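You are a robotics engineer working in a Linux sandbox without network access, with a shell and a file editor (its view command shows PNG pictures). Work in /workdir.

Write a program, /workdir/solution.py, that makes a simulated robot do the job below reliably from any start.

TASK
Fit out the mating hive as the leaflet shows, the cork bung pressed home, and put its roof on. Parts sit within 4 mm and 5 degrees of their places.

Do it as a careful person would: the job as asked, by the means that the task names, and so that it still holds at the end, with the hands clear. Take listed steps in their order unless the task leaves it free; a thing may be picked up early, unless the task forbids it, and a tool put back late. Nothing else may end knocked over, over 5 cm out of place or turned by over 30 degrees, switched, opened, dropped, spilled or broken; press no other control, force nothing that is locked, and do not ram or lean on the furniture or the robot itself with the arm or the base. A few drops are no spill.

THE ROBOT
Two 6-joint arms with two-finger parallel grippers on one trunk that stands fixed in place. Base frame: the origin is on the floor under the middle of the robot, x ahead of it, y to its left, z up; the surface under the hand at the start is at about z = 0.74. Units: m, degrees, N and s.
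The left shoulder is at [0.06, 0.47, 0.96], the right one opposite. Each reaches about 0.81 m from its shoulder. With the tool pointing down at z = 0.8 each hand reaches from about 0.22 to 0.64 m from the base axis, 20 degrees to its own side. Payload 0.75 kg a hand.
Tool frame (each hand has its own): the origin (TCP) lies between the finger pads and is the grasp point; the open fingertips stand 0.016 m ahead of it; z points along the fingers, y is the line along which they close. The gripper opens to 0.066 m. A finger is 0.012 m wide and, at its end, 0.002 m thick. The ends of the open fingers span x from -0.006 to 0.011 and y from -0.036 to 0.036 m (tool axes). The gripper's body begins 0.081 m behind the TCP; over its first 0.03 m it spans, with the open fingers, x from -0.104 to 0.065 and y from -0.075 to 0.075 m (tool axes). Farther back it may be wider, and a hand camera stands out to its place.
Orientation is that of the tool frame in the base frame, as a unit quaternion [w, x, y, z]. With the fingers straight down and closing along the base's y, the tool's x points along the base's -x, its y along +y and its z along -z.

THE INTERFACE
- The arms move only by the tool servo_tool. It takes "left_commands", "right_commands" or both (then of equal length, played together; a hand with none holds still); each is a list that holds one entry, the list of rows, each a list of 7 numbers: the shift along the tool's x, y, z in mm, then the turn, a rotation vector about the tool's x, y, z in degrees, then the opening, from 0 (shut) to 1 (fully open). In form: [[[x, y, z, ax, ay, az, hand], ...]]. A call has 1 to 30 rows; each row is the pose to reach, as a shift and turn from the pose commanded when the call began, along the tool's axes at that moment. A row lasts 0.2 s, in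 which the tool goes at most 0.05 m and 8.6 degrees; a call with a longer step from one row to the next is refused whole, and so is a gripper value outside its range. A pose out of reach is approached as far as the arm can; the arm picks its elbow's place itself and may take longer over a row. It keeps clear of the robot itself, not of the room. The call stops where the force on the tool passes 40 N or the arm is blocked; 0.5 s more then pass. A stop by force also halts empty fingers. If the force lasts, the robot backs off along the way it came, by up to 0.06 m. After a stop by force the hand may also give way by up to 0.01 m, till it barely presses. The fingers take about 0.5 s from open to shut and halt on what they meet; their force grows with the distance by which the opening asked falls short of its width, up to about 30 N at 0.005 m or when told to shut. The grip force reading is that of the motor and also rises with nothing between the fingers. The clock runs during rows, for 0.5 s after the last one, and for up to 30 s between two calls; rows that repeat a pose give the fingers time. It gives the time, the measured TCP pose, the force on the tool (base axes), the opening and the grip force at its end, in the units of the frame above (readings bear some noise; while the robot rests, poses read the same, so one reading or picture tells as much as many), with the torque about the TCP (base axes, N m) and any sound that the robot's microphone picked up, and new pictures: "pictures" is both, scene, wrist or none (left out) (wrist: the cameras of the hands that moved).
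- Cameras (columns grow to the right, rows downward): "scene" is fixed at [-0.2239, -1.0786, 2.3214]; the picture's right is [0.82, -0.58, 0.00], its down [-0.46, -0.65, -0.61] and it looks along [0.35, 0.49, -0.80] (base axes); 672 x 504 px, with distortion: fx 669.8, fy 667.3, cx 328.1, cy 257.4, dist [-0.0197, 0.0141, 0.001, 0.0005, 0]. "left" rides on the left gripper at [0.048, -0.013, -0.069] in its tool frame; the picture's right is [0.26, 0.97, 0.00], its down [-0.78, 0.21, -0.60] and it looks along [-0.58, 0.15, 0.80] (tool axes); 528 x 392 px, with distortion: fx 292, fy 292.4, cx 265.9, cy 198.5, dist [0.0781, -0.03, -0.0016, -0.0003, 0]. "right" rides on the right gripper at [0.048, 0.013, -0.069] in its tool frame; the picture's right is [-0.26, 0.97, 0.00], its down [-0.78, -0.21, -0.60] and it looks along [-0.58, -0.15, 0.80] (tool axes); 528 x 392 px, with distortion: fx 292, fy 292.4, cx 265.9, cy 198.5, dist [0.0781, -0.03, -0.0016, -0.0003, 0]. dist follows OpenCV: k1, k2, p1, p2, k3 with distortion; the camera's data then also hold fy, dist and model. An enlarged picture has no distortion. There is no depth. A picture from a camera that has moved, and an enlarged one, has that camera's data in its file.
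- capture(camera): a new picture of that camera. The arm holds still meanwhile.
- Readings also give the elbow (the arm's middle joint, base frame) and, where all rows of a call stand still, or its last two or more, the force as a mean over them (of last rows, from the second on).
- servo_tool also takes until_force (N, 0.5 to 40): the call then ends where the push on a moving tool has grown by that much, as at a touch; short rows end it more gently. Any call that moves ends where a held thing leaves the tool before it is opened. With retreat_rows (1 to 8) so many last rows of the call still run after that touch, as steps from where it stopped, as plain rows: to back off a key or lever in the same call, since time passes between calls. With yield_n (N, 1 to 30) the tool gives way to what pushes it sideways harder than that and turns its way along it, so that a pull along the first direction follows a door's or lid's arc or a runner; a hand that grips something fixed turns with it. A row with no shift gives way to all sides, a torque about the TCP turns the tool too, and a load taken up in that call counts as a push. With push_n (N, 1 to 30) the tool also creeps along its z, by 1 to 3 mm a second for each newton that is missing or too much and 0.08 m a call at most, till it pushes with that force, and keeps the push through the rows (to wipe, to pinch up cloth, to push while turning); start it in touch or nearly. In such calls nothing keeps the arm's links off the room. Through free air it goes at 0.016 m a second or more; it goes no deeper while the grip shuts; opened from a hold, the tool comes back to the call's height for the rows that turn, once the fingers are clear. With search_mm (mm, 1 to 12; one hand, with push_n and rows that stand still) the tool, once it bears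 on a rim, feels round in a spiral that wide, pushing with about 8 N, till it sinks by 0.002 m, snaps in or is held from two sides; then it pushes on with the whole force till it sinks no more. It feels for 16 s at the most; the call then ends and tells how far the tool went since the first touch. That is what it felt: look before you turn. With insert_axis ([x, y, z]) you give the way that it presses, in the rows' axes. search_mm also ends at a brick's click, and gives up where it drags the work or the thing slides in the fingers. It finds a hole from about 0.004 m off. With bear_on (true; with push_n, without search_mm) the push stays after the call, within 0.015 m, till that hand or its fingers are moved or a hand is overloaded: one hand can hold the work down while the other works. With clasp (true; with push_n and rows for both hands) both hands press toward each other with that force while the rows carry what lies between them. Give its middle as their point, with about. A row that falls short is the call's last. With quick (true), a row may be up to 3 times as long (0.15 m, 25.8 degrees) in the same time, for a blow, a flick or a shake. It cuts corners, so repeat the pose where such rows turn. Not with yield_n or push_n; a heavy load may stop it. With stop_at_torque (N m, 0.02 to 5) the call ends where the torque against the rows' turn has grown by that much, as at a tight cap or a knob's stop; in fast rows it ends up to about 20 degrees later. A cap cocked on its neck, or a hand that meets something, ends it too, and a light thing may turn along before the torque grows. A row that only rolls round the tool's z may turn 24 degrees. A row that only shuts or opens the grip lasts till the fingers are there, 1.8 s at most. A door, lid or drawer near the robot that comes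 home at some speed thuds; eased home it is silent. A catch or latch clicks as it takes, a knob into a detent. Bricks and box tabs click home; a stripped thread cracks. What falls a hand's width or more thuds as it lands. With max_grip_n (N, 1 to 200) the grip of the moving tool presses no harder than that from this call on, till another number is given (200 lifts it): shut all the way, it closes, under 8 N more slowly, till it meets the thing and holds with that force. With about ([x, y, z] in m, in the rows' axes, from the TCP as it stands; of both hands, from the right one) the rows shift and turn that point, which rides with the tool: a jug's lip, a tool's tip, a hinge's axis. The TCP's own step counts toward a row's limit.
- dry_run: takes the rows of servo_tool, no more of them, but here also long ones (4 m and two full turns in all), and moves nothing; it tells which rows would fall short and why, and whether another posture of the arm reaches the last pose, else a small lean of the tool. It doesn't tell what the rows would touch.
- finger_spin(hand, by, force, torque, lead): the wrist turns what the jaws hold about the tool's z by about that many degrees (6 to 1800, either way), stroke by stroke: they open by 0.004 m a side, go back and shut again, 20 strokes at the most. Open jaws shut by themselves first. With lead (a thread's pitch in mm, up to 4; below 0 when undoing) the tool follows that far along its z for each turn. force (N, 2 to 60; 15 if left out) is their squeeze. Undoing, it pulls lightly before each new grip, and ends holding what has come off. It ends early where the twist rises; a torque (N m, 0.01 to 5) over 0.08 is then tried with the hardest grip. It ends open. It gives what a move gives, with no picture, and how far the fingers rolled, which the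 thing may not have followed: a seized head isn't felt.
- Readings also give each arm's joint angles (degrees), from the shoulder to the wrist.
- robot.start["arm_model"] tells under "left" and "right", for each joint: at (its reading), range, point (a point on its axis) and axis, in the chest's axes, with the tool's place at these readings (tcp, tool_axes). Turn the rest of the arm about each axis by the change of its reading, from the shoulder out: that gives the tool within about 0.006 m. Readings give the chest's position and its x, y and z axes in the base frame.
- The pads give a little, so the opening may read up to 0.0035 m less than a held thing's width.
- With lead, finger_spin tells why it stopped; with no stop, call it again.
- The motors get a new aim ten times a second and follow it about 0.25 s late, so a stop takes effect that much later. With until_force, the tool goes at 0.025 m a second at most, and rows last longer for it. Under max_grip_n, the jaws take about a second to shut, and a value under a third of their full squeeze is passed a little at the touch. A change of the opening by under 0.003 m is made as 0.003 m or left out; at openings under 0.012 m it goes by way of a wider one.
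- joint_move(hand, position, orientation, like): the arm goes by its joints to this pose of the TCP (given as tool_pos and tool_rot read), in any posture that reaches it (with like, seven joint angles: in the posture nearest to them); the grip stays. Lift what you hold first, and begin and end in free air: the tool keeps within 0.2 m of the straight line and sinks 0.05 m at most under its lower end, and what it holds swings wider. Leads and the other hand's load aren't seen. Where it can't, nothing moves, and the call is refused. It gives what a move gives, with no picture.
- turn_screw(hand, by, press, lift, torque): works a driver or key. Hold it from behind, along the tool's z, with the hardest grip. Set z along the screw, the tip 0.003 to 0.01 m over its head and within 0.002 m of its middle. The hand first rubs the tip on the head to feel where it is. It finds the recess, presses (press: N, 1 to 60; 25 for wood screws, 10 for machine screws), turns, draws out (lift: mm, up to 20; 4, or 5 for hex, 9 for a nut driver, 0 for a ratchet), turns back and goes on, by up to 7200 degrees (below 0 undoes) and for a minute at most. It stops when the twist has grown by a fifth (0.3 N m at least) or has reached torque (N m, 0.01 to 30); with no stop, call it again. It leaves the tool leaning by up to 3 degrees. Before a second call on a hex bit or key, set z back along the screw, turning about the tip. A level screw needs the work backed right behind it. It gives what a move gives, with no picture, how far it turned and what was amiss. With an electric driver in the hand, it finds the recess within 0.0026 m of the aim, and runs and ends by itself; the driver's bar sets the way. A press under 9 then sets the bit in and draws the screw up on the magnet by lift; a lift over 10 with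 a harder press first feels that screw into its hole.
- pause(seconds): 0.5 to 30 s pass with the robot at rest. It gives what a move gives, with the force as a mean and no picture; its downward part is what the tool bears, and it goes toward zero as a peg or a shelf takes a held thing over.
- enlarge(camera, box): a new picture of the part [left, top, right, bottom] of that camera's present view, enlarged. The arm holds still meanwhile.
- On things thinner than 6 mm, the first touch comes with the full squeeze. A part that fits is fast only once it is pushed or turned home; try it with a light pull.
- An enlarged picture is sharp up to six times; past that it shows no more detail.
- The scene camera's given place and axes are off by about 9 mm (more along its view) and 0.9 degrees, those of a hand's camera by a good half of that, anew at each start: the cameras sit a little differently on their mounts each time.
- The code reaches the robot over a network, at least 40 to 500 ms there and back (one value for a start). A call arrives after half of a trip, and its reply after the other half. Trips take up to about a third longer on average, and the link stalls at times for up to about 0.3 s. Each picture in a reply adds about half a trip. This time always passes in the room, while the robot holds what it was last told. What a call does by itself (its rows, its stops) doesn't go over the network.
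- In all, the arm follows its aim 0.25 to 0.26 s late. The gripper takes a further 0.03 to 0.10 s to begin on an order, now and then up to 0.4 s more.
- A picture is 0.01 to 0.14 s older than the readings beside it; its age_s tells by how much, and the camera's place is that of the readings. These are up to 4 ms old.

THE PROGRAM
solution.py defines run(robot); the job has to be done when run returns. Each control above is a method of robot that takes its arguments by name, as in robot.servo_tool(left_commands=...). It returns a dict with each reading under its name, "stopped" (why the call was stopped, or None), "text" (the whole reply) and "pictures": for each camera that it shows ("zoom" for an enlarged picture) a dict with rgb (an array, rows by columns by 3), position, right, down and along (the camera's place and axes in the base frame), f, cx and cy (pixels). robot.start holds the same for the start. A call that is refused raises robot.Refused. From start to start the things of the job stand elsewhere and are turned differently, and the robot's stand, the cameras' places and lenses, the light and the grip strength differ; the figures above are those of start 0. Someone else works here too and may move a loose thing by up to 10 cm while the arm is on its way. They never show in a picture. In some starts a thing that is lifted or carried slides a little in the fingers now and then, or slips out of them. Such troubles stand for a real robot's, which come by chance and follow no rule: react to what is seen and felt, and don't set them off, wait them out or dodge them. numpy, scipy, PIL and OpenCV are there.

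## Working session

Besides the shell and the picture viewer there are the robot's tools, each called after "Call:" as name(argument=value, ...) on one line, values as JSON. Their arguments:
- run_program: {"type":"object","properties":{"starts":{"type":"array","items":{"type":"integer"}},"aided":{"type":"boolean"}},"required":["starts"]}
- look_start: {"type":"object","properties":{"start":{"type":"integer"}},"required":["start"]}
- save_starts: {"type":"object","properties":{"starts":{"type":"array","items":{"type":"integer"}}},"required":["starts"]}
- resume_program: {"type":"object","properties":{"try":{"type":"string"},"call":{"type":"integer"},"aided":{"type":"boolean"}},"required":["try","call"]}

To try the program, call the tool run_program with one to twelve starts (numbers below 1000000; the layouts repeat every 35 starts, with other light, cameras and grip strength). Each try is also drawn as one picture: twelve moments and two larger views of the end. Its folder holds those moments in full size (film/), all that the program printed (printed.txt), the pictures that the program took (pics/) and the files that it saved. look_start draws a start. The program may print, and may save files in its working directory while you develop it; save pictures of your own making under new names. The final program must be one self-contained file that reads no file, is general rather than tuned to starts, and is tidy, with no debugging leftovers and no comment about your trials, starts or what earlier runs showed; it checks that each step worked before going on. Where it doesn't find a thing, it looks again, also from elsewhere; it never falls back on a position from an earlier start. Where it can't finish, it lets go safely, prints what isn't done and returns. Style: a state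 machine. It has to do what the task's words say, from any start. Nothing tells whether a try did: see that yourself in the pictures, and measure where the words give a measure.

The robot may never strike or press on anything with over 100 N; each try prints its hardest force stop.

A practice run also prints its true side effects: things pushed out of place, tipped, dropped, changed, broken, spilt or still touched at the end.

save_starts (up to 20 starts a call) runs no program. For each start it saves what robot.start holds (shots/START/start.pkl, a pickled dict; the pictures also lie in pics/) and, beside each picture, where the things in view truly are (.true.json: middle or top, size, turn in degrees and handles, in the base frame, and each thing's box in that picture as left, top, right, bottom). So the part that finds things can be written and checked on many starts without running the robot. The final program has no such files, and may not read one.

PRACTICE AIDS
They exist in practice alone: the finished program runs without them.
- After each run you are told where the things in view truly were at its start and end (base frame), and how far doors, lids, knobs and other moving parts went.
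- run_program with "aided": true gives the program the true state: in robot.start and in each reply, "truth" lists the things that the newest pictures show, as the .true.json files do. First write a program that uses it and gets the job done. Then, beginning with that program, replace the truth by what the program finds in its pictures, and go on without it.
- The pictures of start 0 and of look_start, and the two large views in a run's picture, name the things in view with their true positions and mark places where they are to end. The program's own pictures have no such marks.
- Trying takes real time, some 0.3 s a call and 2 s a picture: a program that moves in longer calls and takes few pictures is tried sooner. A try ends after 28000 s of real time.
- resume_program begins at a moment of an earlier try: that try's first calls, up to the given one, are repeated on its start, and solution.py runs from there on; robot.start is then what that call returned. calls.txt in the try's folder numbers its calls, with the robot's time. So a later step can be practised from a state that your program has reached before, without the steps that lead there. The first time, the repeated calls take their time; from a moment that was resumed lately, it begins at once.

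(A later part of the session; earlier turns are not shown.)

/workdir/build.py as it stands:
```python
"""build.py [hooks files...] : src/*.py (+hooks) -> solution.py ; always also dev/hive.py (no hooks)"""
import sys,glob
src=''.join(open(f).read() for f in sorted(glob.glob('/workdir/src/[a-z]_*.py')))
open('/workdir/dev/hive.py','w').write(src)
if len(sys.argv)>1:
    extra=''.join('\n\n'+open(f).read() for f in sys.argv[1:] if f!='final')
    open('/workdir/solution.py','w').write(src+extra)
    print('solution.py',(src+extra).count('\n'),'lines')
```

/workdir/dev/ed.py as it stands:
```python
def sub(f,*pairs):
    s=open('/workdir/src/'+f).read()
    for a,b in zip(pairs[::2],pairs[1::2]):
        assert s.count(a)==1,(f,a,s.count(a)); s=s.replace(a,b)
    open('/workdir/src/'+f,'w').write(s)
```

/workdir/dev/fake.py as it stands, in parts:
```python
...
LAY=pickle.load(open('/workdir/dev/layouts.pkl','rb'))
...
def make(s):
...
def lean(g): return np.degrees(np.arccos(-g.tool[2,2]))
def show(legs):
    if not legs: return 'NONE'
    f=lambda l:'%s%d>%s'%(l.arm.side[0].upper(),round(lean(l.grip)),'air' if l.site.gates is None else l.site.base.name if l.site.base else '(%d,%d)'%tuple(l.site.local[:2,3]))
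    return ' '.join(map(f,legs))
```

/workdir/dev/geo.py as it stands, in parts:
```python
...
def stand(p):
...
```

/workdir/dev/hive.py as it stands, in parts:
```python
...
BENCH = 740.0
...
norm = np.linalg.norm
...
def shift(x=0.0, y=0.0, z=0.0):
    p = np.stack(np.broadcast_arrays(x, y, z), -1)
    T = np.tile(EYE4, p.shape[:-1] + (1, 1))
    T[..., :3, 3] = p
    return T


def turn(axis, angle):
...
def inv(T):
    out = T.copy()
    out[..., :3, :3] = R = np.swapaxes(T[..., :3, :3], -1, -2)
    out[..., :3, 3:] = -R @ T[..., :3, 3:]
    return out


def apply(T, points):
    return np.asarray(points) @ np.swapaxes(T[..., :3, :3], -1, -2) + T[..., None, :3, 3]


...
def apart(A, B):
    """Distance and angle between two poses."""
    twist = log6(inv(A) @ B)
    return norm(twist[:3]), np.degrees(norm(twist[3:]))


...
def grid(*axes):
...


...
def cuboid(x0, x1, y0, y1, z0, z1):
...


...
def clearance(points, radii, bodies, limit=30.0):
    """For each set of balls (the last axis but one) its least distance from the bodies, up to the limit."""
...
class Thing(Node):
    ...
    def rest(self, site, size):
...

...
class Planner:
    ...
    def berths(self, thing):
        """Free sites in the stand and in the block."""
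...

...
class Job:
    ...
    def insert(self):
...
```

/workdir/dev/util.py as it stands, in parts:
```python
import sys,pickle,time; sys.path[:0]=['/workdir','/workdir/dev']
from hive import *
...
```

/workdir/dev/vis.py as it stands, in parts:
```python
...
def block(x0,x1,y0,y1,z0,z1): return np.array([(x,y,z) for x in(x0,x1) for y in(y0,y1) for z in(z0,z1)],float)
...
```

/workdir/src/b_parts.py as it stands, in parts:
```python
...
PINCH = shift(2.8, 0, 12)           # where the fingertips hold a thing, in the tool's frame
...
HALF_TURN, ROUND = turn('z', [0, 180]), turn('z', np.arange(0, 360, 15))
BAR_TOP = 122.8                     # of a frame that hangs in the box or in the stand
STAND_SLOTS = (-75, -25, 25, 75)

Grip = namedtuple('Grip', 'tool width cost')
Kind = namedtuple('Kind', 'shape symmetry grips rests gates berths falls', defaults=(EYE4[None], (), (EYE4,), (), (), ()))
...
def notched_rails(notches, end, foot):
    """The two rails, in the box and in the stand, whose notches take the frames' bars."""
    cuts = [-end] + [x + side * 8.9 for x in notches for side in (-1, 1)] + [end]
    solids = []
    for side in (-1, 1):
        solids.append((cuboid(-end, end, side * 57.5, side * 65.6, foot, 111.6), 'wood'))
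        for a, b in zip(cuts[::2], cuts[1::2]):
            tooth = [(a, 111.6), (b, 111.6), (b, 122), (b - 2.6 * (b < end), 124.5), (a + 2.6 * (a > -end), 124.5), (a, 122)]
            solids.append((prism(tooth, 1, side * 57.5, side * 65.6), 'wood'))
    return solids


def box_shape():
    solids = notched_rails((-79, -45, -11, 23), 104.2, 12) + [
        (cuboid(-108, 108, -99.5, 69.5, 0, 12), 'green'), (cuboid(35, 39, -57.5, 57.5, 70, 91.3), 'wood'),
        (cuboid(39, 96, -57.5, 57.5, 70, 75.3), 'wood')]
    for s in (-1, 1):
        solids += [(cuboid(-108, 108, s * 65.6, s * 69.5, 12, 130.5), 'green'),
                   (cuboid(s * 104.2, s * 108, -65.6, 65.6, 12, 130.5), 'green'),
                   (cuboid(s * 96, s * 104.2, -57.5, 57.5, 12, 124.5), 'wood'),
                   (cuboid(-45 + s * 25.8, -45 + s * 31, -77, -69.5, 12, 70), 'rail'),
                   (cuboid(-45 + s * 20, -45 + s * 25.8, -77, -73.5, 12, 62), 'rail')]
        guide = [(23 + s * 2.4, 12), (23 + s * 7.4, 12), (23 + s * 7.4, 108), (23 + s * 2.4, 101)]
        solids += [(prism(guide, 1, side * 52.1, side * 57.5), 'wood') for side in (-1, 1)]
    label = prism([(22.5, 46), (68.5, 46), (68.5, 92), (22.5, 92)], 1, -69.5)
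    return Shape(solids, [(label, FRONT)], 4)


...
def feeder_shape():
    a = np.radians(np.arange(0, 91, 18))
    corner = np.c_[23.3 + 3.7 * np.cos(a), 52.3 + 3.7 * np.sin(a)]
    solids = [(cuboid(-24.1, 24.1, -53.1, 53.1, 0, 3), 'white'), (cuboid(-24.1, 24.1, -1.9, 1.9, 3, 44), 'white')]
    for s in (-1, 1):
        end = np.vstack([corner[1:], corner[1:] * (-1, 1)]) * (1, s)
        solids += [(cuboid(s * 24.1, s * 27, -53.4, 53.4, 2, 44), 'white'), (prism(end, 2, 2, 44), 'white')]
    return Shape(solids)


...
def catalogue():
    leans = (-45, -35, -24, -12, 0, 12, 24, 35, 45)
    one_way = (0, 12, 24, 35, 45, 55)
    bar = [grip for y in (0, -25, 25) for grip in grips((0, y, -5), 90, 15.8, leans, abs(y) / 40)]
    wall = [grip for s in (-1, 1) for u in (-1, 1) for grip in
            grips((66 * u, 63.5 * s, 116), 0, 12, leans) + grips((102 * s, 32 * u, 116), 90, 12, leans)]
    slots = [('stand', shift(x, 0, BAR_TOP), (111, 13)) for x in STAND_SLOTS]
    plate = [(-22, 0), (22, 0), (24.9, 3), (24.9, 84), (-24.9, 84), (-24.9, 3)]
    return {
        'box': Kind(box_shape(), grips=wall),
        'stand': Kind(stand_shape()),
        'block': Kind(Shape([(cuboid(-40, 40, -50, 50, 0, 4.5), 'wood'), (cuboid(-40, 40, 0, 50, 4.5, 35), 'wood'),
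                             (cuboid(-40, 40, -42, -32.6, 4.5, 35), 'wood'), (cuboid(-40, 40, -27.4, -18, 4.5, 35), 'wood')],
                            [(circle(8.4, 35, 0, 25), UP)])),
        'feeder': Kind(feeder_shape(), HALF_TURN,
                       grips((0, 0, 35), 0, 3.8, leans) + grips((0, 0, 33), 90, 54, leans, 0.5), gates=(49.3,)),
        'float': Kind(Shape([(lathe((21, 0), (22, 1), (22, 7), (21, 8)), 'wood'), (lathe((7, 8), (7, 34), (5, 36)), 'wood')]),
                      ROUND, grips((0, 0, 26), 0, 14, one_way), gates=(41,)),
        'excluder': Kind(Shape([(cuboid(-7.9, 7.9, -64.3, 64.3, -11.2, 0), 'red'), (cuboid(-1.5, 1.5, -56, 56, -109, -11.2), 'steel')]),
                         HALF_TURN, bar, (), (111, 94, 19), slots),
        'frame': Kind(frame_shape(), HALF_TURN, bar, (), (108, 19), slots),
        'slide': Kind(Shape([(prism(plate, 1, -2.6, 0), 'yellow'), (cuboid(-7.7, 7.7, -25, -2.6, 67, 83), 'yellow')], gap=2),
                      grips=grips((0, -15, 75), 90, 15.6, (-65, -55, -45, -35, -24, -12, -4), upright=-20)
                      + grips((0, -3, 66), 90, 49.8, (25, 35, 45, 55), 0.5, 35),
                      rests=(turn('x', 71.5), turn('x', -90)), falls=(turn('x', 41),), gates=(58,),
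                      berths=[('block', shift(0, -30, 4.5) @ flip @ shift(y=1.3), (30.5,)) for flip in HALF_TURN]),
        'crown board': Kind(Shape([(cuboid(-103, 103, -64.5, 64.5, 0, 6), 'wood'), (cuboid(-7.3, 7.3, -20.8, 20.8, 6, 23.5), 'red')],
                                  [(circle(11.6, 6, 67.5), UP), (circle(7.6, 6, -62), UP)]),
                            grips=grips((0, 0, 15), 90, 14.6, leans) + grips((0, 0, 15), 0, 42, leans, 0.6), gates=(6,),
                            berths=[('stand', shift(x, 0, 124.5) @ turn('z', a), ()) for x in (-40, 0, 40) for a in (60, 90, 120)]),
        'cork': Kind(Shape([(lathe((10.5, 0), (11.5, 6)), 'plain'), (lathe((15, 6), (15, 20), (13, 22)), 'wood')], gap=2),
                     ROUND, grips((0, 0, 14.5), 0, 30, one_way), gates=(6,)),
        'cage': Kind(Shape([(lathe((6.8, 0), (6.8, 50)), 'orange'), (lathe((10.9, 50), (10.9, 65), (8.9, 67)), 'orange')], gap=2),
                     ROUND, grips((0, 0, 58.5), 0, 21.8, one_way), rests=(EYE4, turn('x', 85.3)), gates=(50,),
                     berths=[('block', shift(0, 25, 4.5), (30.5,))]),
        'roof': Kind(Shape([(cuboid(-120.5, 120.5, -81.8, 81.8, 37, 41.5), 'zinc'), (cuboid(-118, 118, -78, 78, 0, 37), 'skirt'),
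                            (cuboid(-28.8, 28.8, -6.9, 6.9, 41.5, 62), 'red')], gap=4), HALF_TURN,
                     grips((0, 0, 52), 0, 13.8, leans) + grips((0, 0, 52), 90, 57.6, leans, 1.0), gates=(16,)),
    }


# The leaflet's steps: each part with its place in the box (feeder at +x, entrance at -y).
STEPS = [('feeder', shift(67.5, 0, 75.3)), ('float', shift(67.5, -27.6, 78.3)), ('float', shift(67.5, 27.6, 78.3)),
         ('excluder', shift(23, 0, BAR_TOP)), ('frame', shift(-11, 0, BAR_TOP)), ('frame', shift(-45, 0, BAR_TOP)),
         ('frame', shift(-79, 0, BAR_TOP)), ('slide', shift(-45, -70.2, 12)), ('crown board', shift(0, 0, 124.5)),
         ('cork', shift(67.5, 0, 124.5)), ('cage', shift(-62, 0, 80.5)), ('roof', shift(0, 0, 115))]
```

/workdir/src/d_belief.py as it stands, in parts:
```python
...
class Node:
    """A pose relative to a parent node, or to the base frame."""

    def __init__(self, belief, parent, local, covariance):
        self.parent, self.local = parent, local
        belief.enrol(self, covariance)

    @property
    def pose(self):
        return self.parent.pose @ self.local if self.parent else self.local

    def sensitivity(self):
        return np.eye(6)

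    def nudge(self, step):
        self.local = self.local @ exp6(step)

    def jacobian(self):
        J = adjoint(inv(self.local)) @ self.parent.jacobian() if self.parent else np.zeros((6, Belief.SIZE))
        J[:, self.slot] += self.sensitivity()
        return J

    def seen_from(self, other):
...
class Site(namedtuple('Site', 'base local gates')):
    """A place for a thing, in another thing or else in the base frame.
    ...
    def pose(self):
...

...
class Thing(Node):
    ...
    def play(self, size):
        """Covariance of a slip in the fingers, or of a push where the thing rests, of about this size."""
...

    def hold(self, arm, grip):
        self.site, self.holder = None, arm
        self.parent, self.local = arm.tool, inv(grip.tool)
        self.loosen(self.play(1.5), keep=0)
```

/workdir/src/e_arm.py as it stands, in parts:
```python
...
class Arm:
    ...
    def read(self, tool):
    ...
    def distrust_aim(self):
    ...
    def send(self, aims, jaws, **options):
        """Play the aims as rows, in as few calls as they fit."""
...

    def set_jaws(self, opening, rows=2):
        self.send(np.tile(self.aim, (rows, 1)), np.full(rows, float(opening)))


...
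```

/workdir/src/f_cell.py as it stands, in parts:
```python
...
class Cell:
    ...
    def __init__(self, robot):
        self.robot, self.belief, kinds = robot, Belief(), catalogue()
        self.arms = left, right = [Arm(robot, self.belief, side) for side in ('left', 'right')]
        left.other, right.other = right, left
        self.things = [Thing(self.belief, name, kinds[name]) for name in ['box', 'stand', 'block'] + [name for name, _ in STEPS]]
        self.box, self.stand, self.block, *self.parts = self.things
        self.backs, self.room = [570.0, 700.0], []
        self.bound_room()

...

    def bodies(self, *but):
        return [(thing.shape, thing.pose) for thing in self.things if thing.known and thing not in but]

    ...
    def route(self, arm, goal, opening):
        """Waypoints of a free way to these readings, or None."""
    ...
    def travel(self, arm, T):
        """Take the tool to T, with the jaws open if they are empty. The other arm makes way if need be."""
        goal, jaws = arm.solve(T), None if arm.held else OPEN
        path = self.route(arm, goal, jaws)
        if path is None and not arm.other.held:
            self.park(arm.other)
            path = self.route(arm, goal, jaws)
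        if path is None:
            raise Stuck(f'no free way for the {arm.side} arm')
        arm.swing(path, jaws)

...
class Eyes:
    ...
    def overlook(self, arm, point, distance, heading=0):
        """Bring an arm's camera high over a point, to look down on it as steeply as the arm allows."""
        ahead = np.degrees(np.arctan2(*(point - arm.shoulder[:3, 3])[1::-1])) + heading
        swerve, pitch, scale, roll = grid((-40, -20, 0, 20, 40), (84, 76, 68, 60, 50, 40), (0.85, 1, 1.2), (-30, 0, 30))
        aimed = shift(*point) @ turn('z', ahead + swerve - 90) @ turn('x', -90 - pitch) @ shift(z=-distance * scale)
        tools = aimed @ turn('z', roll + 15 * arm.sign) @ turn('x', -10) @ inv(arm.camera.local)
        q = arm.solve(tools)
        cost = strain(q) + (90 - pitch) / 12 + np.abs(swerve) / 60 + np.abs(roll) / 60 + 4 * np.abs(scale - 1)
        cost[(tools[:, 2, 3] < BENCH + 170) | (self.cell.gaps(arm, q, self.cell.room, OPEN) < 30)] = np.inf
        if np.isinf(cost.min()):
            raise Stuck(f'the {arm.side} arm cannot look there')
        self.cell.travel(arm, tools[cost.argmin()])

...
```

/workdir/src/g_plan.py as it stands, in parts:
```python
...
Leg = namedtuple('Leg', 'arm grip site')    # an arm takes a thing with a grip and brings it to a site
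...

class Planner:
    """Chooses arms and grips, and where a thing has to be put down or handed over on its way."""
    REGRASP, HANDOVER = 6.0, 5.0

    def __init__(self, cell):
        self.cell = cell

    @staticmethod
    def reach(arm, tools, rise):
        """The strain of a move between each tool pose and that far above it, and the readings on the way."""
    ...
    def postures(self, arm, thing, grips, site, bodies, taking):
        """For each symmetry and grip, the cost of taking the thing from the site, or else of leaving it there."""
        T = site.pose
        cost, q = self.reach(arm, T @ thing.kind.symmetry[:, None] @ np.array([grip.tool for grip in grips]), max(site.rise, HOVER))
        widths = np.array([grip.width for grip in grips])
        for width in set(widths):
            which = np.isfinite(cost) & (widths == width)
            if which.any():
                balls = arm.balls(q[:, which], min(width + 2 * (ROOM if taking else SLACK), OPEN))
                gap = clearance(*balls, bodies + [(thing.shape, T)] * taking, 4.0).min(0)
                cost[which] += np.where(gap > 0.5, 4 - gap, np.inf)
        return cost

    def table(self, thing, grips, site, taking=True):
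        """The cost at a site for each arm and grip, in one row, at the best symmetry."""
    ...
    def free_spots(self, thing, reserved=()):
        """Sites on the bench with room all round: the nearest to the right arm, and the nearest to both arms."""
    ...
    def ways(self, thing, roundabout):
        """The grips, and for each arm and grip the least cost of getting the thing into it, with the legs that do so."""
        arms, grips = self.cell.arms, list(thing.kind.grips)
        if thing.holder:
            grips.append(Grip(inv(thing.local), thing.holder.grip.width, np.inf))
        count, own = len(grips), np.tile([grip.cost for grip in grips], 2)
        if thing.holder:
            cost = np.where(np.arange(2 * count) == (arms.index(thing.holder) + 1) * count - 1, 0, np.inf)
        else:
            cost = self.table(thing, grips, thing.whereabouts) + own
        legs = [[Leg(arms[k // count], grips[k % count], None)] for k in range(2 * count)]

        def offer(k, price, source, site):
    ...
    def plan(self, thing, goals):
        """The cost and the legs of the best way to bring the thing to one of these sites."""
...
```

```bash
cd /workdir && cp -r src /tmp/src_ctx4 && cat > /tmp/e1.py <<'EOF'
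import sys; sys.path.insert(0,'/workdir/dev')
from ed import sub
sub('b_parts.py',
"BAR_TOP = 122.8 ", "BAR_TOP = 123.4 ",
"STAND_SLOTS = (-75, -25, 25, 75)\n", "STAND_SLOTS, STAND_GATES = (75, 25, -25, -75), (110, 12.5)\n",
"Grip = namedtuple('Grip', 'tool width cost')", "Grip = namedtuple('Grip', 'tool width cost leeway', defaults=(0.0,))",
"cuts = [-end] + [x + side * 8.9 for x in notches for side in (-1, 1)] + [end]", "cuts = [-end] + sorted(x + side * 8.9 for x in notches for side in (-1, 1)) + [end]",
"(cuboid(39, 96, -57.5, 57.5, 70, 75.3), 'wood')]", "(cuboid(39, 96, -57.5, 57.5, 70, 77), 'wood')]",
"solids = [(cuboid(-24.1, 24.1, -53.1, 53.1, 0, 3), 'white'), (cuboid(-24.1, 24.1, -1.9, 1.9, 3, 44), 'white')]",
"solids = [(cuboid(-24.1, 24.1, -53.1, 53.1, 0, 4), 'white'), (cuboid(-24.1, 24.1, -1.9, 1.9, 4, 44), 'white')]",
"grips((0, y, -5), 90, 15.8", "grips((0, y, -4), 90, 15.8",
"""    wall = [grip for s in (-1, 1) for u in (-1, 1) for grip in
            grips((66 * u, 63.5 * s, 116), 0, 12, leans) + grips((102 * s, 32 * u, 116), 90, 12, leans)]
    slots = [('stand', shift(x, 0, BAR_TOP), (111, 13)) for x in STAND_SLOTS]
""", """    walls = [(x, 63.5 * s, 0) for x in (-62, -28, 6, 48, 75) for s in (-1, 1)] + [(102 * s, y, 90) for y in (-35, 0, 35) for s in (-1, 1)]
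    wall = [grip for x, y, heading in walls for grip in grips((x, y, 118), heading, 12, (-45, -24, 0, 24, 45))]
    slots = [('stand', shift(x, 0, BAR_TOP), STAND_GATES) for x in STAND_SLOTS]
""",
"gates=(49.3,)", "gates=(47.5,)", "gates=(41,)", "gates=(40,)", "(111, 94, 19)", "(110, 93.5, 18.5)", "(108, 19)", "(107.5, 18.5)",
"gates=(58,)", "gates=(117, 56.5)", "1.0), gates=(16,))", "1.0), gates=(36, 16))",
"""# The leaflet's steps: each part with its place in the box (feeder at +x, entrance at -y).
STEPS = [('feeder', shift(67.5, 0, 75.3)), ('float', shift(67.5, -27.6, 78.3)), ('float', shift(67.5, 27.6, 78.3)),
         ('excluder', shift(23, 0, BAR_TOP)), ('frame', shift(-11, 0, BAR_TOP)), ('frame', shift(-45, 0, BAR_TOP)),
         ('frame', shift(-79, 0, BAR_TOP)), ('slide', shift(-45, -70.2, 12)), ('crown board', shift(0, 0, 124.5)),
         ('cork', shift(67.5, 0, 124.5)), ('cage', shift(-62, 0, 80.5)), ('roof', shift(0, 0, 115))]
""", """# The leaflet's steps: each part, what it goes into, and where. The box has the feeder at +x and its entrance at -y.
STEPS = [('feeder', 'box', shift(67.5, 0, 77.3)),
         ('float', 'feeder', shift(0, -27.6, 4.1)), ('float', 'feeder', shift(0, 27.6, 4.1)),
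         ('excluder', 'box', shift(23, 0, BAR_TOP)),
         ('frame', 'box', shift(-11, 0, BAR_TOP)), ('frame', 'box', shift(-45, 0, BAR_TOP)), ('frame', 'box', shift(-79, 0, BAR_TOP)),
         ('slide', 'box', shift(-45, -70.2, 13.5)),
         ('crown board', 'box', shift(0, 0, 124.6)),
         ('cork', 'crown board', shift(67.5, 0, 0)), ('cage', 'crown board', shift(-62, 0, -44)),
         ('roof', 'box', shift(0, 0, 115))]
""")
sub('d_belief.py',
"""    @property
    def whereabouts(self):
""", """    @property
    def bases(self):
        \"\"\"What the thing rests in, what that rests in, and so on.\"\"\"
        return self.site.bases if self.site else []

    @property
    def whereabouts(self):
""",
"""    @property
    def rise(self):
""", """    @property
    def bases(self):
        return [self.base] + self.base.bases if self.base else []

    @property
    def rise(self):
""",
"""    def hold(self, arm, grip):
""", """    def forget(self):
        self.local = self.pose
        self.site = self.holder = self.parent = None

    def hold(self, arm, grip):
""")
sub('f_cell.py',
"[name for name, _ in STEPS]]", "[step[0] for step in STEPS]]",
"self.backs, self.room = [570.0, 700.0], []", "self.fitted, self.backs, self.room = [], [570.0, 700.0], []",
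"""    def bodies(self, *but):
""", """    def task(self):
        \"\"\"The part that is to be fitted next, and its site.\"\"\"
        name, base, local = STEPS[len(self.fitted)]
        things = [thing for thing in self.parts if thing.name == name and thing not in self.fitted]
        site = Site(next(thing for thing in self.things if thing.name == base), local, things[0].kind.gates)
        return min(things, key=lambda thing: apart(thing.pose, site.pose)[0]), site

    def bodies(self, *but):
""",
"""        path = self.route(arm, goal, jaws)
        if path is None and not arm.other.held:
""", """        path = self.route(arm, goal, jaws)
        if not arm.other.held and (path is None or self.gaps(arm, goal, arm.other.bodies(), jaws) < 39):
""",
"""        swerve, pitch, scale, roll = grid((-40, -20, 0, 20, 40), (84, 76, 68, 60, 50, 40), (0.85, 1, 1.2), (-30, 0, 30))
""", """        swerve, pitch, scale, roll = grid((-40, -20, 0, 20, 40), (84, 76, 68, 60, 50, 40), (0.85, 1, 1.2), (-30, 0, 30))
""",
"turn('x', -10) @ inv(arm.camera.local)", "turn('x', -4) @ inv(arm.camera.local)")
sub('e_arm.py',
"""    def set_jaws(self, opening, rows=2):
""", """    def push(self, force):
        \"\"\"Push straight down with this force.\"\"\"
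        axis = self.tool.pose[2, :3] * -1
        self.send(np.tile(self.aim, (15, 1)), np.full(15, self.jaws), push_n=force, insert_axis=axis.tolist())
        self.aim = self.q + self.play(self.q)[0]
        self.distrust_aim()

    def set_jaws(self, opening, rows=2):
""")
sub('g_plan.py',
"""        widths = np.array([grip.width for grip in grips])
""", """        widths, leeway = (np.broadcast_to(values, cost.shape) for values in zip(*[(grip.width, grip.leeway) for grip in grips]))
""",
"cost[which] += np.where(gap > 0.5, 4 - gap, np.inf)", "cost[which] += np.where(gap + leeway[which] > 0.5, 4 - gap, np.inf)",
"grips.append(Grip(inv(thing.local), thing.holder.grip.width, np.inf))", "grips.append(present_grip(thing))",
"""class Planner:
""", """def present_grip(thing):
    \"\"\"The grip in which a thing is, with some leeway for how it differs from the one that was meant.\"\"\"
    return Grip(inv(thing.local), thing.holder.grip.width, np.inf, 2.0)


class Planner:
""")
s=open('/workdir/src/g_plan.py').read()
s+='''

class Stager:
    """Decides whether the box stands where the remaining steps can be done, and else where to drag it."""
    HOPELESS, WORTH = 40.0, 18.0

    def __init__(self, cell, planner):
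        self.cell, self.planner = cell, planner

    def effort(self, place, ignored=()):
        """Roughly what the remaining steps cost with the box at this place, and with these things out of its way."""
        cell, total = self.cell, 0.0
        fitted, saved = list(cell.fitted), [(thing.site, thing.parent, thing.local) for thing in cell.things]
        cell.box.local = place
        for thing in ignored:
            thing.site = None
        while len(cell.fitted) < len(STEPS):
            thing, site = cell.task()
            taking = np.tile([grip.cost for grip in thing.kind.grips], 2)
            if thing not in ignored:
                taking = taking + self.planner.table(thing, thing.kind.grips, thing.whereabouts)
            leaving = self.planner.table(thing, thing.kind.grips, site, taking=False)
            total += min((taking + leaving).min(), taking.min() + leaving.min() + Planner.REGRASP, self.HOPELESS)
            thing.site, thing.parent, thing.local = site, site.base, site.local
            cell.fitted.append(thing)
        cell.fitted[:] = fitted
        for thing, state in zip(cell.things, saved):
            thing.site, thing.parent, thing.local = state
        return total

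    def track(self, places):
        """The box's poses on its straight ways to these places."""
        here = self.cell.box.pose
        return here + np.linspace(0.15, 1, 8)[:, None, None] * (places - here)[..., None, :, :]

    def drag(self, place):
        """The cost and the legs of dragging the box to a place. A pull in line with its middle keeps it from turning."""
        box, grips, site = self.cell.box, self.cell.box.kind.grips, Site(None, place, ())
        way = (inv(box.pose) @ place)[:2, 3]
        points = np.array([(grip.tool @ PINCH)[:2, 3] for grip in grips])
        along, across = np.array([way, way[::-1] * (1, -1)]) @ points.T / norm(way)
        own = np.array([grip.cost for grip in grips]) + np.abs(across) / 20 + 3 * (along < 0)
        bodies = self.cell.room + self.cell.bodies(box, *self.cell.fitted)
        there = np.concatenate([self.planner.postures(arm, box, grips, site, bodies, False)[0] for arm in self.cell.arms])
        cost = np.tile(own, 2) + self.planner.table(box, grips, box.whereabouts) + there
        arm, k = divmod(cost.argmin(), len(grips))
        return cost.min(), [Leg(self.cell.arms[arm], grips[k], site)] if np.isfinite(cost.min()) else None

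    def better_place(self):
        """A place that is worth dragging the box to, with the small parts that lie in the way; or None."""
        cell, box = self.cell, self.cell.box
        best = self.effort(box.pose) - self.WORTH, None
        if best[0] < 0.8 * self.WORTH:
            return None
        x, y = grid(np.arange(340, 620, 20), np.arange(-480, 120, 20))
        places = shift(x, y, BENCH) @ pose(rotation=box.pose[:3, :3])
        outline = apply(self.track(places), box.shape.probes[box.shape.probes[:, 2] < 14]).reshape(len(places), -1, 3)
        right, left = np.hypot(x - 60, y + 470), np.hypot(x - 60, y - 470)
        price = np.abs(right - 440) / 25 + left / 100 + norm(places[:, :2, 3] - box.pose[:2, 3], axis=1) / 100
        price[(outline[..., 0].min(1) < 285) | (norm(places[:, :2, 3] - box.pose[:2, 3], axis=1) < 40)] = np.inf
        loose = [thing for thing in cell.things if thing.known and not thing.bases and thing is not box]
        gaps = np.array([clearance(outline, 0.0, [(thing.shape, thing.pose)], 30.0) for thing in loose])
        for thing, gap in zip(loose, gaps):
            now = clearance(apply(box.pose, box.shape.probes), 0.0, [(thing.shape, thing.pose)], 30.0)
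            gap[gap > now - 1] = 30
            price += np.where(gap > 12, (30 - gap) / 18, Planner.REGRASP if thing.shape.radius < 70 and thing.kind.grips else np.inf)
        for _ in range(7):
            k = price.argmin()
            if np.isfinite(price[k]):
                blockers = [thing for thing, gap in zip(loose, gaps) if gap[k] <= 12]
                cost = self.drag(places[k])[0] / 2 + Planner.REGRASP * len(blockers)
                if cost < best[0]:
                    best = min(best, (cost + self.effort(places[k], blockers), (places[k], blockers)), key=lambda b: b[0])
                price[np.hypot(x - x[k], y - y[k]) < 45] = np.inf
        return best[1]
'''
open('/workdir/src/g_plan.py','w').write(s)
EOF
python3 /tmp/e1.py && python3 build.py && cat dev/util.py && cat > dev/study2.py <<'EOF'
from fake import *
import time
for s in map(int,sys.argv[1:]):
    cell=make(s); P=Planner(cell); S=Stager(cell,P); t=time.time(); e=S.effort(cell.box.pose); t1=time.time()-t
    b=S.better_place(); B=cell.box.pose
    out='%2d box (%d,%d) %4d effort %.0f (%.1fs)'%(s,B[0,3],B[1,3],np.degrees(np.arctan2(B[1,0],B[0,0])),e,t1)
    if b:
        c,legs=S.drag(b[0]); out+=' -> (%d,%d) effort %.0f drag %.1f %s %s'%(b[0][0,3],b[0][1,3],S.effort(*b),c,show(legs),[t.name for t in b[1]])
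    print(out,'%.0fs'%(time.time()-t),flush=True)
EOF
cd dev && (python3 study2.py 0 1 2 3 4 5 6 7 8 9 > /tmp/a.txt 2>&1 & python3 study2.py 10 11 12 13 14 15 16 17 18 19 > /tmp/b.txt 2>&1; wait; cat /tmp/a.txt /tmp/b.txt)
```

```text
import sys,pickle,time; sys.path[:0]=['/workdir','/workdir/dev']
from hive import *
from mont import mont
np.set_printoptions(precision=2,suppress=True,linewidth=170)
NAMES={'hive box':'box','frame stand':'stand','syrup feeder':'feeder','feeder float':'float','entrance slide':'slide','crown board':'crown board','queen cage':'cage','hive roof':'roof','cork bung':'cork','slotted block':'block','comb frame':'frame','queen excluder':'excluder'}
def draw(view,shape,M,bodies=(),im=None,col=(0,255,0),k=1):
    if im is None: im=cv2.resize(np.ascontiguousarray(view.rgb[...,::-1]).astype(np.uint8),None,fx=k,fy=k,interpolation=cv2.INTER_CUBIC)
    idx=view.samples(shape,M,bodies)
    for u,v in (view.pixels(apply(M,shape.points[idx]))+.5)*k-.5: cv2.circle(im,(int(u*16),int(v*16)),12,col,-1,cv2.LINE_AA,4)
    return im
exec(open('/workdir/dev/truth.py').read())
import glob
def load(run):
    d=[x for x in glob.glob('/workdir/runs/%s*'%run)]; d=[x for x in d if x.endswith(run)] or d
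    return pickle.load(open(d[0]+'/log.pkl','rb'))['pics']
def view_of(p): return View(cv2.imdecode(p['jpg'],1)[...,::-1].copy(),p['focal'],p['centre'])
def crop(im,k,u,v,w,h): return im[int(v*k):int((v+h)*k),int(u*k):int((u+w)*k)]
Traceback (most recent call last):
  File "/workdir/dev/study2.py", line 4, in <module>
    cell=make(s); P=Planner(cell); S=Stager(cell,P); t=time.time(); e=S.effort(cell.box.pose); t1=time.time()-t
                                                                      ~~~~~~~~^^^^^^^^^^^^^^^
  File "/workdir/dev/hive.py", line 1378, in effort
    taking = taking + self.planner.table(thing, thing.kind.grips, thing.whereabouts)
                      ~~~~~~~~~~~~~~~~~~^^^^^^^^^^^^^^^^^^^^^^^^^^^^^^^^^^^^^^^^^^^^
  File "/workdir/dev/hive.py", line 1271, in table
    return np.concatenate([self.postures(arm, thing, grips, site, bodies, taking).min(0) for arm in self.cell.arms])
                           ~~~~~~~~~~~~~^^^^^^^^^^^^^^^^^^^^^^^^^^^^^^^^^^^^^^^^^
  File "/workdir/dev/hive.py", line 1260, in postures
    for width in set(widths):
                 ~~~^^^^^^^^
TypeError: unhashable type: 'numpy.ndarray'
Traceback (most recent call last):
  File "/workdir/dev/study2.py", line 4, in <module>
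    cell=make(s); P=Planner(cell); S=Stager(cell,P); t=time.time(); e=S.effort(cell.box.pose); t1=time.time()-t
                                                                      ~~~~~~~~^^^^^^^^^^^^^^^
  File "/workdir/dev/hive.py", line 1378, in effort
    taking = taking + self.planner.table(thing, thing.kind.grips, thing.whereabouts)
                      ~~~~~~~~~~~~~~~~~~^^^^^^^^^^^^^^^^^^^^^^^^^^^^^^^^^^^^^^^^^^^^
  File "/workdir/dev/hive.py", line 1271, in table
    return np.concatenate([self.postures(arm, thing, grips, site, bodies, taking).min(0) for arm in self.cell.arms])
                           ~~~~~~~~~~~~~^^^^^^^^^^^^^^^^^^^^^^^^^^^^^^^^^^^^^^^^^
  File "/workdir/dev/hive.py", line 1260, in postures
    for width in set(widths):
                 ~~~^^^^^^^^
TypeError: unhashable type: 'numpy.ndarray'
```

```bash
cd /workdir && sed -i 's/for width in set(widths):/for width in np.unique(widths):/' src/g_plan.py && python3 build.py && cd dev && export OMP_NUM_THREADS=1 OPENBLAS_NUM_THREADS=1 && (python3 study2.py 0 1 2 3 4 5 6 7 8 9 > /tmp/a.txt 2>&1 & python3 study2.py 10 11 12 13 14 15 16 17 18 19 > /tmp/b.txt 2>&1; wait; cat /tmp/a.txt /tmp/b.txt)
```

```text
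 0 box (394,-83)    3 effort 64 (3.4s) 24s
 1 box (548,-163)  175 effort 111 (2.3s) -> (400,-180) effort 44 drag 0.7 R0>(400,-180) ['feeder'] 29s
 2 box (527,-157)  -88 effort 67 (3.0s) -> (520,-200) effort 25 drag 0.6 R0>(520,-200) ['slide'] 30s
 3 box (494,-15)  -88 effort 32 (2.1s) 4s
 4 box (417,-81)    0 effort 69 (2.5s) -> (460,-80) effort 35 drag 2.4 R45>(460,-80) ['feeder'] 25s
 5 box (439,-165)  -90 effort 39 (3.1s) 28s
 6 box (460,-170)  -90 effort 35 (3.0s) 27s
 7 box (603,-288)   65 effort 64 (1.5s) -> (540,-340) effort 30 drag 0.7 R0>(540,-340) [] 20s
 8 box (492,-57)  -91 effort 30 (2.0s) 4s
 9 box (590,-206)  179 effort 137 (1.7s) -> (400,-180) effort 30 drag 0.6 R0>(400,-180) ['float', 'float'] 20s
10 box (605,-58)    6 effort 273 (1.4s) -> (400,-60) effort 17 drag 1.1 R24>(400,-60) ['cork'] 23s
11 box (635,-100)   11 effort 370 (1.4s) -> (420,-120) effort 59 drag 1.2 R24>(420,-120) ['feeder', 'cork', 'cage'] 22s
12 box (521,-17)  -84 effort 43 (2.6s) -> (440,-20) effort 18 drag 1.7 R24>(440,-20) ['slide'] 28s
13 box (546,-26)  101 effort 102 (1.8s) -> (480,-60) effort 80 drag 1.1 R24>(480,-60) [] 22s
14 box (571,-117)   -4 effort 94 (1.7s) -> (400,-120) effort 27 drag 0.4 R0>(400,-120) ['float'] 13s
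15 box (531,-82)   81 effort 124 (2.0s) -> (380,-60) effort 27 drag 1.4 R0>(380,-60) ['cork'] 23s
16 box (653,-130)  172 effort 226 (1.3s) -> (420,-120) effort 76 drag 1.1 R24>(420,-120) ['float', 'cork'] 23s
17 box (539,-74)  163 effort 86 (2.1s) -> (420,-20) effort 29 drag 1.3 R24>(420,-20) [] 26s
18 box (532,-255) -166 effort 102 (2.5s) -> (480,-240) effort 40 drag 0.8 R0>(480,-240) [] 23s
19 box (528,-10)    3 effort 192 (1.2s) -> (400,-40) effort 19 drag 0.8 R0>(400,-40) ['cork'] 14s
```

```bash
cd /workdir && python3 - <<'EOF'
import sys; sys.path.insert(0,'/workdir/dev')
from ed import sub
sub('g_plan.py',"HOPELESS, WORTH = 40.0, 18.0","HOPELESS, WORTH = 80.0, 22.0",
"if best[0] < 0.8 * self.WORTH:","if best[0] < self.WORTH:")
EOF
python3 build.py && cat > dev/study3.py <<'EOF'
from fake import *
import time
for s in map(int,sys.argv[1:]):
    cell=make(s); P=Planner(cell); S=Stager(cell,P); b=S.better_place(); B=cell.box.pose
    out='%2d box (%d,%d) %4d'%(s,B[0,3],B[1,3],np.degrees(np.arctan2(B[1,0],B[0,0])))
    if b:
        out+=' -> (%d,%d) %s'%(b[0][0,3],b[0][1,3],[t.name for t in b[1]])
        res=[(cell.box.shape,T) for T in S.track(b[0])]
        for t in b[1]:
            c,legs=P.plan(t,P.free_spots(t,res)); out+=' [%.0f %s]'%(c,show(legs))
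            if legs: t.rest(legs[-1].site,1)
        cell.box.local=b[0]
    print(out); out='     '
    while len(cell.fitted)<12:
        t,site=cell.task(); c,legs=P.plan(t,[site]); out+=' | %s %.0f %s'%(t.name[:4],c,show(legs).replace('>box','').replace('>feeder','').replace('>crown board','')); t.rest(site,1); cell.fitted.append(t)
    print(out,flush=True)
EOF
cd dev && export OMP_NUM_THREADS=1 OPENBLAS_NUM_THREADS=1 && (python3 study3.py 0 1 2 3 4 5 6 7 8 9 > /tmp/a.txt 2>&1 & python3 study3.py 10 11 12 13 14 15 16 17 18 19 > /tmp/b.txt 2>&1; wait; cat /tmp/a.txt /tmp/b.txt)
```

```text
 0 box (394,-83)    3 -> (500,-80) ['cork'] [inf NONE]
      | feed 1 R24 | floa 1 R24 | floa 3 R35 | excl 4 R24 | fram 4 L45 | fram 2 L45 | fram 5 L35 | slid 7 R35>block R4 | crow 8 L0>stand R24 | cork inf NONE | cage 5 R55 | roof 1 R12
 1 box (548,-163)  175 -> (400,-180) ['feeder'] [0 R0>(330,-740)]
      | feed 0 R0 | floa 0 R0 | floa 0 R0 | excl 11 L35>air R24 | fram 9 L24>air R35 | fram 9 L24>air R35 | fram 14 L35>air R24 | slid 8 R55>block R4 | crow 9 L12>stand R35 | cork 2 R24 | cage 0 R0 | roof 1 R12
 2 box (527,-157)  -88 -> (520,-200) ['slide'] [inf NONE]
      | feed 0 R0 | floa 0 R12 | floa 0 R0 | excl 2 R24 | fram 2 R35 | fram 8 L24>stand R24 | fram 11 L24>stand R24 | slid inf NONE | crow 8 L12>stand R24 | cork 0 R0 | cage 1 R12 | roof 0 R0
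 3 box (494,-15)  -88
      | feed 0 R12 | floa 0 R0 | floa 0 R12 | excl 11 L35>air R24 | fram 2 L45 | fram 2 L24 | fram 4 L12 | slid 3 R24 | crow 9 L0>stand L35 | cork 1 R12 | cage 5 R45 | roof 1 R35
 4 box (417,-81)    0 -> (460,-80) ['feeder'] [inf NONE]
      | feed inf NONE | floa 0 R12 | floa 1 R24 | excl 7 L45 | fram 2 L45 | fram 2 L35 | fram 5 L24 | slid 9 R45>block R12 | crow 10 L0>(410,420) L45 | cork 4 R35 | cage 0 R0 | roof 0 R12
 5 box (439,-165)  -90
      | feed 0 R0 | floa 0 R0 | floa 0 R12 | excl 5 R45 | fram 9 L35>air R35 | fram 9 L35>air R35 | fram 12 L45>air R12 | slid 7 R45>block R4 | crow 11 L12>stand R35 | cork 0 R0 | cage 0 R0 | roof 0 R0
 6 box (460,-170)  -90
      | feed 0 R0 | floa 0 R0 | floa 1 R24 | excl 4 R35 | fram 3 R45 | fram 9 L35>air R35 | fram 12 L45>air R12 | slid 8 R45>block R4 | crow 9 L12>stand R35 | cork 0 R0 | cage 0 R0 | roof 0 R0
 7 box (603,-288)   65 -> (540,-340) []
      | feed 0 R0 | floa 0 R12 | floa 0 R0 | excl 2 R24 | fram 1 R24 | fram 1 R35 | fram 6 R35 | slid 11 R45>block R4 | crow 10 L12>stand R35 | cork 0 R0 | cage 3 R35 | roof 0 R12
 8 box (492,-57)  -91
      | feed 0 R0 | floa 0 R0 | floa 0 R12 | excl 11 L35>air R24 | fram 9 L35>air R35 | fram 2 L45 | fram 5 L24 | slid 1 R45 | crow 11 L0>stand L45 | cork 0 R0 | cage 2 R24 | roof 1 R24
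 9 box (590,-206)  179 -> (400,-180) ['float', 'float'] [0 R0>(330,-740)] [0 R0>(410,-320)]
      | feed 0 R0 | floa 0 R0 | floa 0 R0 | excl 4 R35 | fram 2 R35 | fram 3 R45 | fram 12 L45>air R12 | slid 8 R45>block R4 | crow 10 L12>stand R35 | cork 0 R0 | cage 0 R0 | roof 0 R0
10 box (605,-58)    6 -> (400,-60) ['cork'] [0 R0>(390,-660)]
      | feed 0 R12 | floa 0 R0 | floa 0 R12 | excl 3 L24 | fram 1 L24 | fram 1 L24 | fram 3 L12 | slid 7 R35>block R4 | crow 1 L24 | cork 1 R12 | cage 1 R12 | roof 0 R0
11 box (635,-100)   11 -> (420,-120) ['feeder', 'cork', 'cage'] [0 R0>(410,-620)] [0 R0>(330,-740)] [0 R0>(450,-360)]
      | feed 0 R0 | floa 0 R0 | floa 0 R12 | excl 6 L45 | fram 2 L35 | fram 2 L35 | fram 5 L35 | slid inf NONE | crow 4 L35 | cork 0 R0 | cage 0 R0 | roof 0 R0
12 box (521,-17)  -84
      | feed 1 R24 | floa 0 R12 | floa 2 R24 | excl 11 L35>air R24 | fram 9 L35>air R35 | fram 2 L35 | fram 5 L24 | slid 21 L55>(387,-61) R45>block R12>block R35 | crow 4 L45 | cork 2 R24 | cage 4 R35 | roof 3 R35
13 box (546,-26)  101 -> (480,-60) []
      | feed 2 R35 | floa 4 R24 | floa 1 R12 | excl 11 L35>air R24 | fram 9 L24>air R35 | fram 9 L24>air R35 | fram 19 L0>stand L35>air R24 | slid inf NONE | crow 4 L35 | cork 2 L24 | cage 1 R12 | roof 1 R24
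14 box (571,-117)   -4 -> (400,-120) ['float'] [0 R12>(330,-740)]
      | feed 0 R0 | floa 0 R12 | floa 0 R0 | excl 6 L45 | fram 2 L45 | fram 2 L35 | fram 5 L24 | slid 7 R35>block R12 | crow 10 L12>stand R35 | cork 0 R0 | cage 0 R0 | roof 0 R0
15 box (531,-82)   81 -> (380,-60) ['cork'] [0 R0>(390,-660)]
      | feed 0 R12 | floa 0 R12 | floa 0 R12 | excl 2 L24 | fram 2 L35 | fram 9 L35>air R35 | fram 13 L45>air R12 | slid 7 R35>block R4 | crow 2 L24 | cork 1 R12 | cage 0 R0 | roof 0 R0
16 box (653,-130)  172 -> (420,-120) ['float', 'cork'] [0 R0>(370,-260)] [0 R0>(330,-740)]
      | feed 0 R0 | floa 0 R0 | floa 0 R0 | excl 6 L45 | fram 9 L35>air R35 | fram 9 L35>air R35 | fram 12 L45>air R12 | slid inf NONE | crow 19 L12>stand R45>(430,-380) R0 | cork 0 R0 | cage 3 R35 | roof 1 R24
17 box (539,-74)  163 -> (420,-20) []
      | feed 0 R12 | floa 0 R12 | floa 0 R12 | excl 2 L24 | fram 2 L35 | fram 5 L45 | fram 19 L0>stand L35>air R24 | slid inf NONE | crow 1 L24 | cork 0 L0 | cage 1 R12 | roof 1 R24
18 box (532,-255) -166 -> (480,-240) []
      | feed 0 R12 | floa 0 R12 | floa 0 R12 | excl 3 R24 | fram 8 L24>stand R24 | fram 8 L24>stand R24 | fram 11 L24>stand R24 | slid inf NONE | crow 7 L12>stand R12 | cork 0 R0 | cage 0 R0 | roof 0 R0
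19 box (528,-10)    3 -> (400,-40) ['cork'] [0 R0>(390,-660)]
      | feed 0 R12 | floa 0 R12 | floa 1 R24 | excl 2 L24 | fram 1 L24 | fram 1 L12 | fram 3 L12 | slid 16 R55>(348,-222) R35>block R12 | crow 1 L24 | cork 1 R12 | cage 0 R0 | roof 0 R12
```

```bash
cd /workdir && cat > dev/study4.py <<'EOF'
from fake import *
for s,x,y in [(2,None,0),(11,420,-120),(13,480,-60),(16,420,-120),(17,420,-20),(18,480,-240),(12,None,0),(19,400,-40),(3,None,0)]:
    cell=make(s); P=Planner(cell)
    if x: cell.box.local[:2,3]=x,y
    while len(cell.fitted)<7:
        t,site=cell.task(); t.rest(site,1); cell.fitted.append(t)
    t,site=cell.task(); G=t.kind.grips; T=t.pose; B=cell.box.pose
    f=lambda c:' '.join('%s%s%d:%.0f'%('LR'[k//len(G)],'te'[G[k%len(G)].width>20],lean(G[k%len(G)]),v) for k,v in enumerate(c) if np.isfinite(v))
    tr=[x for x in LAY[s] if 'slide' in x['name']][0]
    print(s,'slide',tr['centre'],tr['yaw'],tr['tilt'],'box',B[:2,3],round(np.degrees(np.arctan2(B[1,0],B[0,0]))),'stand',cell.stand.pose[:2,3],'block',cell.block.pose[:2,3], 'block' in str(LAY[s]))
    print('   take',f(P.table(t,G,t.whereabouts))); print('   leave',f(P.table(t,G,site,False)))
    for b in P.berths(t): print('   berth',f(P.table(t,G,b)))
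EOF
cd dev && python3 study4.py
```

```text
2 slide [0.643, -0.324, 0.744] 31.0 71 box [ 527.99 -157.48] -88 stand [424.  76.] block [ 350. -560.] False
   take 
   leave Rt65:0 Rt65:0 Rt55:0 Rt55:0 Rt45:0 Rt45:0 Rt35:0 Rt35:0 Rt24:0 Rt24:0 Rt11:1 Rt11:0 Rt4:0
   berth Rt11:1 Rt11:2 Rt4:1 Rt4:0 Re25:0 Re34:0 Re44:0 Re54:0
   berth Rt65:1 Rt55:0 Rt45:0 Rt35:0 Rt24:0 Rt11:2 Rt11:0 Rt4:2 Rt4:0
11 slide [0.332, -0.293, 0.744] -74.0 71 box [ 420. -120.] 11 stand [464. 154.] block [ 405. -455.] True
   take 
   leave Rt65:0 Rt65:0 Rt55:0 Rt55:0 Rt45:0 Rt45:0 Rt35:0 Rt35:0 Rt24:0 Rt24:0 Rt11:1 Rt11:0 Rt4:0
   berth Rt11:0 Rt4:1 Re25:0 Re34:0 Re44:0
   berth Rt55:1 Rt45:0 Rt35:0 Rt24:0 Rt11:0 Rt4:0
13 slide [0.334, -0.094, 0.744] -76.0 71 box [480. -60.] 101 stand [367. 236.] block [ 370. -470.] False
   take Re44:0 Re44:0 Re54:0 Re54:0
   leave 
   berth Rt11:1 Rt4:1 Re25:0 Re34:0 Re44:0
   berth Rt55:0 Rt45:0 Rt35:0 Rt24:0 Rt11:0 Rt4:0
16 slide [0.367, -0.478, 0.744] 176.0 71 box [ 420. -120.] 172 stand [510. 104.] block [ 330. -640.] False
   take Re25:0 Re25:0 Re34:0 Re34:0 Re44:0 Re44:0 Re54:0 Re54:0
   leave 
   berth Rt24:2 Rt24:2 Rt11:0 Rt11:0 Rt4:1 Rt4:0 Re25:0 Re25:0 Re34:0 Re34:1 Re44:0 Re44:1 Re54:0 Re54:1
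   berth Rt65:1 Rt65:1 Rt55:1 Rt55:0 Rt45:1 Rt45:0 Rt35:1 Rt35:0 Rt24:0 Rt24:0 Rt11:0 Rt11:0 Rt4:1 Rt4:0 Re25:2 Re25:2
17 slide [0.3, -0.391, 0.764] 89.0 52 box [420. -20.] 163 stand [393. 257.] block [ 340. -397.] True
   take Re25:0 Re34:0 Re44:1 Re44:0 Re54:1 Re54:0
   leave Lt45:0 Lt45:0 Lt35:0 Lt35:0 Lt24:2
   berth Rt11:2 Rt11:2 Rt4:1 Rt4:1 Re25:0 Re34:0 Re44:0
   berth Rt55:0 Rt45:0 Rt35:0 Rt24:0 Rt11:0 Rt4:2 Rt4:0
18 slide [0.324, -0.723, 0.744] -108.0 71 box [ 480. -240.] -166 stand [434.  49.] block [0. 0.] False
   take Re34:2 Re34:2 Re54:2
   leave Rt4:1
12 slide [0.341, -0.027, 0.744] -157.0 71 box [521.92 -17.43] -84 stand [393. 216.] block [ 405. -405.] True
   take Le44:1 Le54:0
   leave Lt65:0 Lt65:0 Lt55:0 Lt55:0 Lt45:0 Lt45:0 Lt35:0 Lt35:0 Lt24:0 Lt24:0 Rt65:0 Rt65:0 Rt55:0 Rt55:0 Rt45:0 Rt45:0 Rt35:0 Rt35:0 Rt24:1 Rt24:0
   berth Rt11:0 Rt11:1 Rt4:1 Rt4:2 Re25:0 Re34:0 Re44:0
   berth Rt55:1 Rt45:0 Rt35:0 Rt24:0 Rt11:0 Rt4:0
19 slide [0.569, -0.443, 0.744] 77.0 71 box [400. -40.] 3 stand [500. 220.] block [ 405. -405.] True
   take Re54:2 Re54:2
   leave Rt65:0 Rt65:0 Rt55:0 Rt55:0 Rt45:0 Rt45:0 Rt35:0 Rt35:0 Rt24:0 Rt24:0 Rt11:1 Rt11:0 Rt4:0
   berth Rt11:0 Rt11:1 Rt4:1 Rt4:2 Re25:0 Re34:0 Re44:0
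   berth Rt55:1 Rt45:0 Rt35:0 Rt24:0 Rt11:0 Rt4:0
3 slide [0.406, -0.365, 0.765] 5.0 41 box [494.99 -15.48] -88 stand [478. 217.] block [ 372. -403.] True
   take Rt24:2 Rt11:3 Rt11:2 Rt4:3 Rt4:2 Re25:0 Re25:0 Re34:0 Re34:0 Re44:0 Re44:0 Re54:0 Re54:0
   leave Lt55:0 Lt55:0 Lt45:0 Lt45:0 Lt35:0 Lt35:0 Lt24:0 Lt24:0 Lt11:1 Lt11:0 Lt4:1 Rt55:0 Rt55:0 Rt45:0 Rt45:0 Rt35:0 Rt35:0 Rt24:1 Rt24:0
   berth Rt11:1 Rt11:2 Rt4:1 Re25:0 Re34:0 Re44:0 Re54:0
   berth Rt65:2 Rt55:0 Rt45:0 Rt35:0 Rt24:0 Rt11:0 Rt4:0
```

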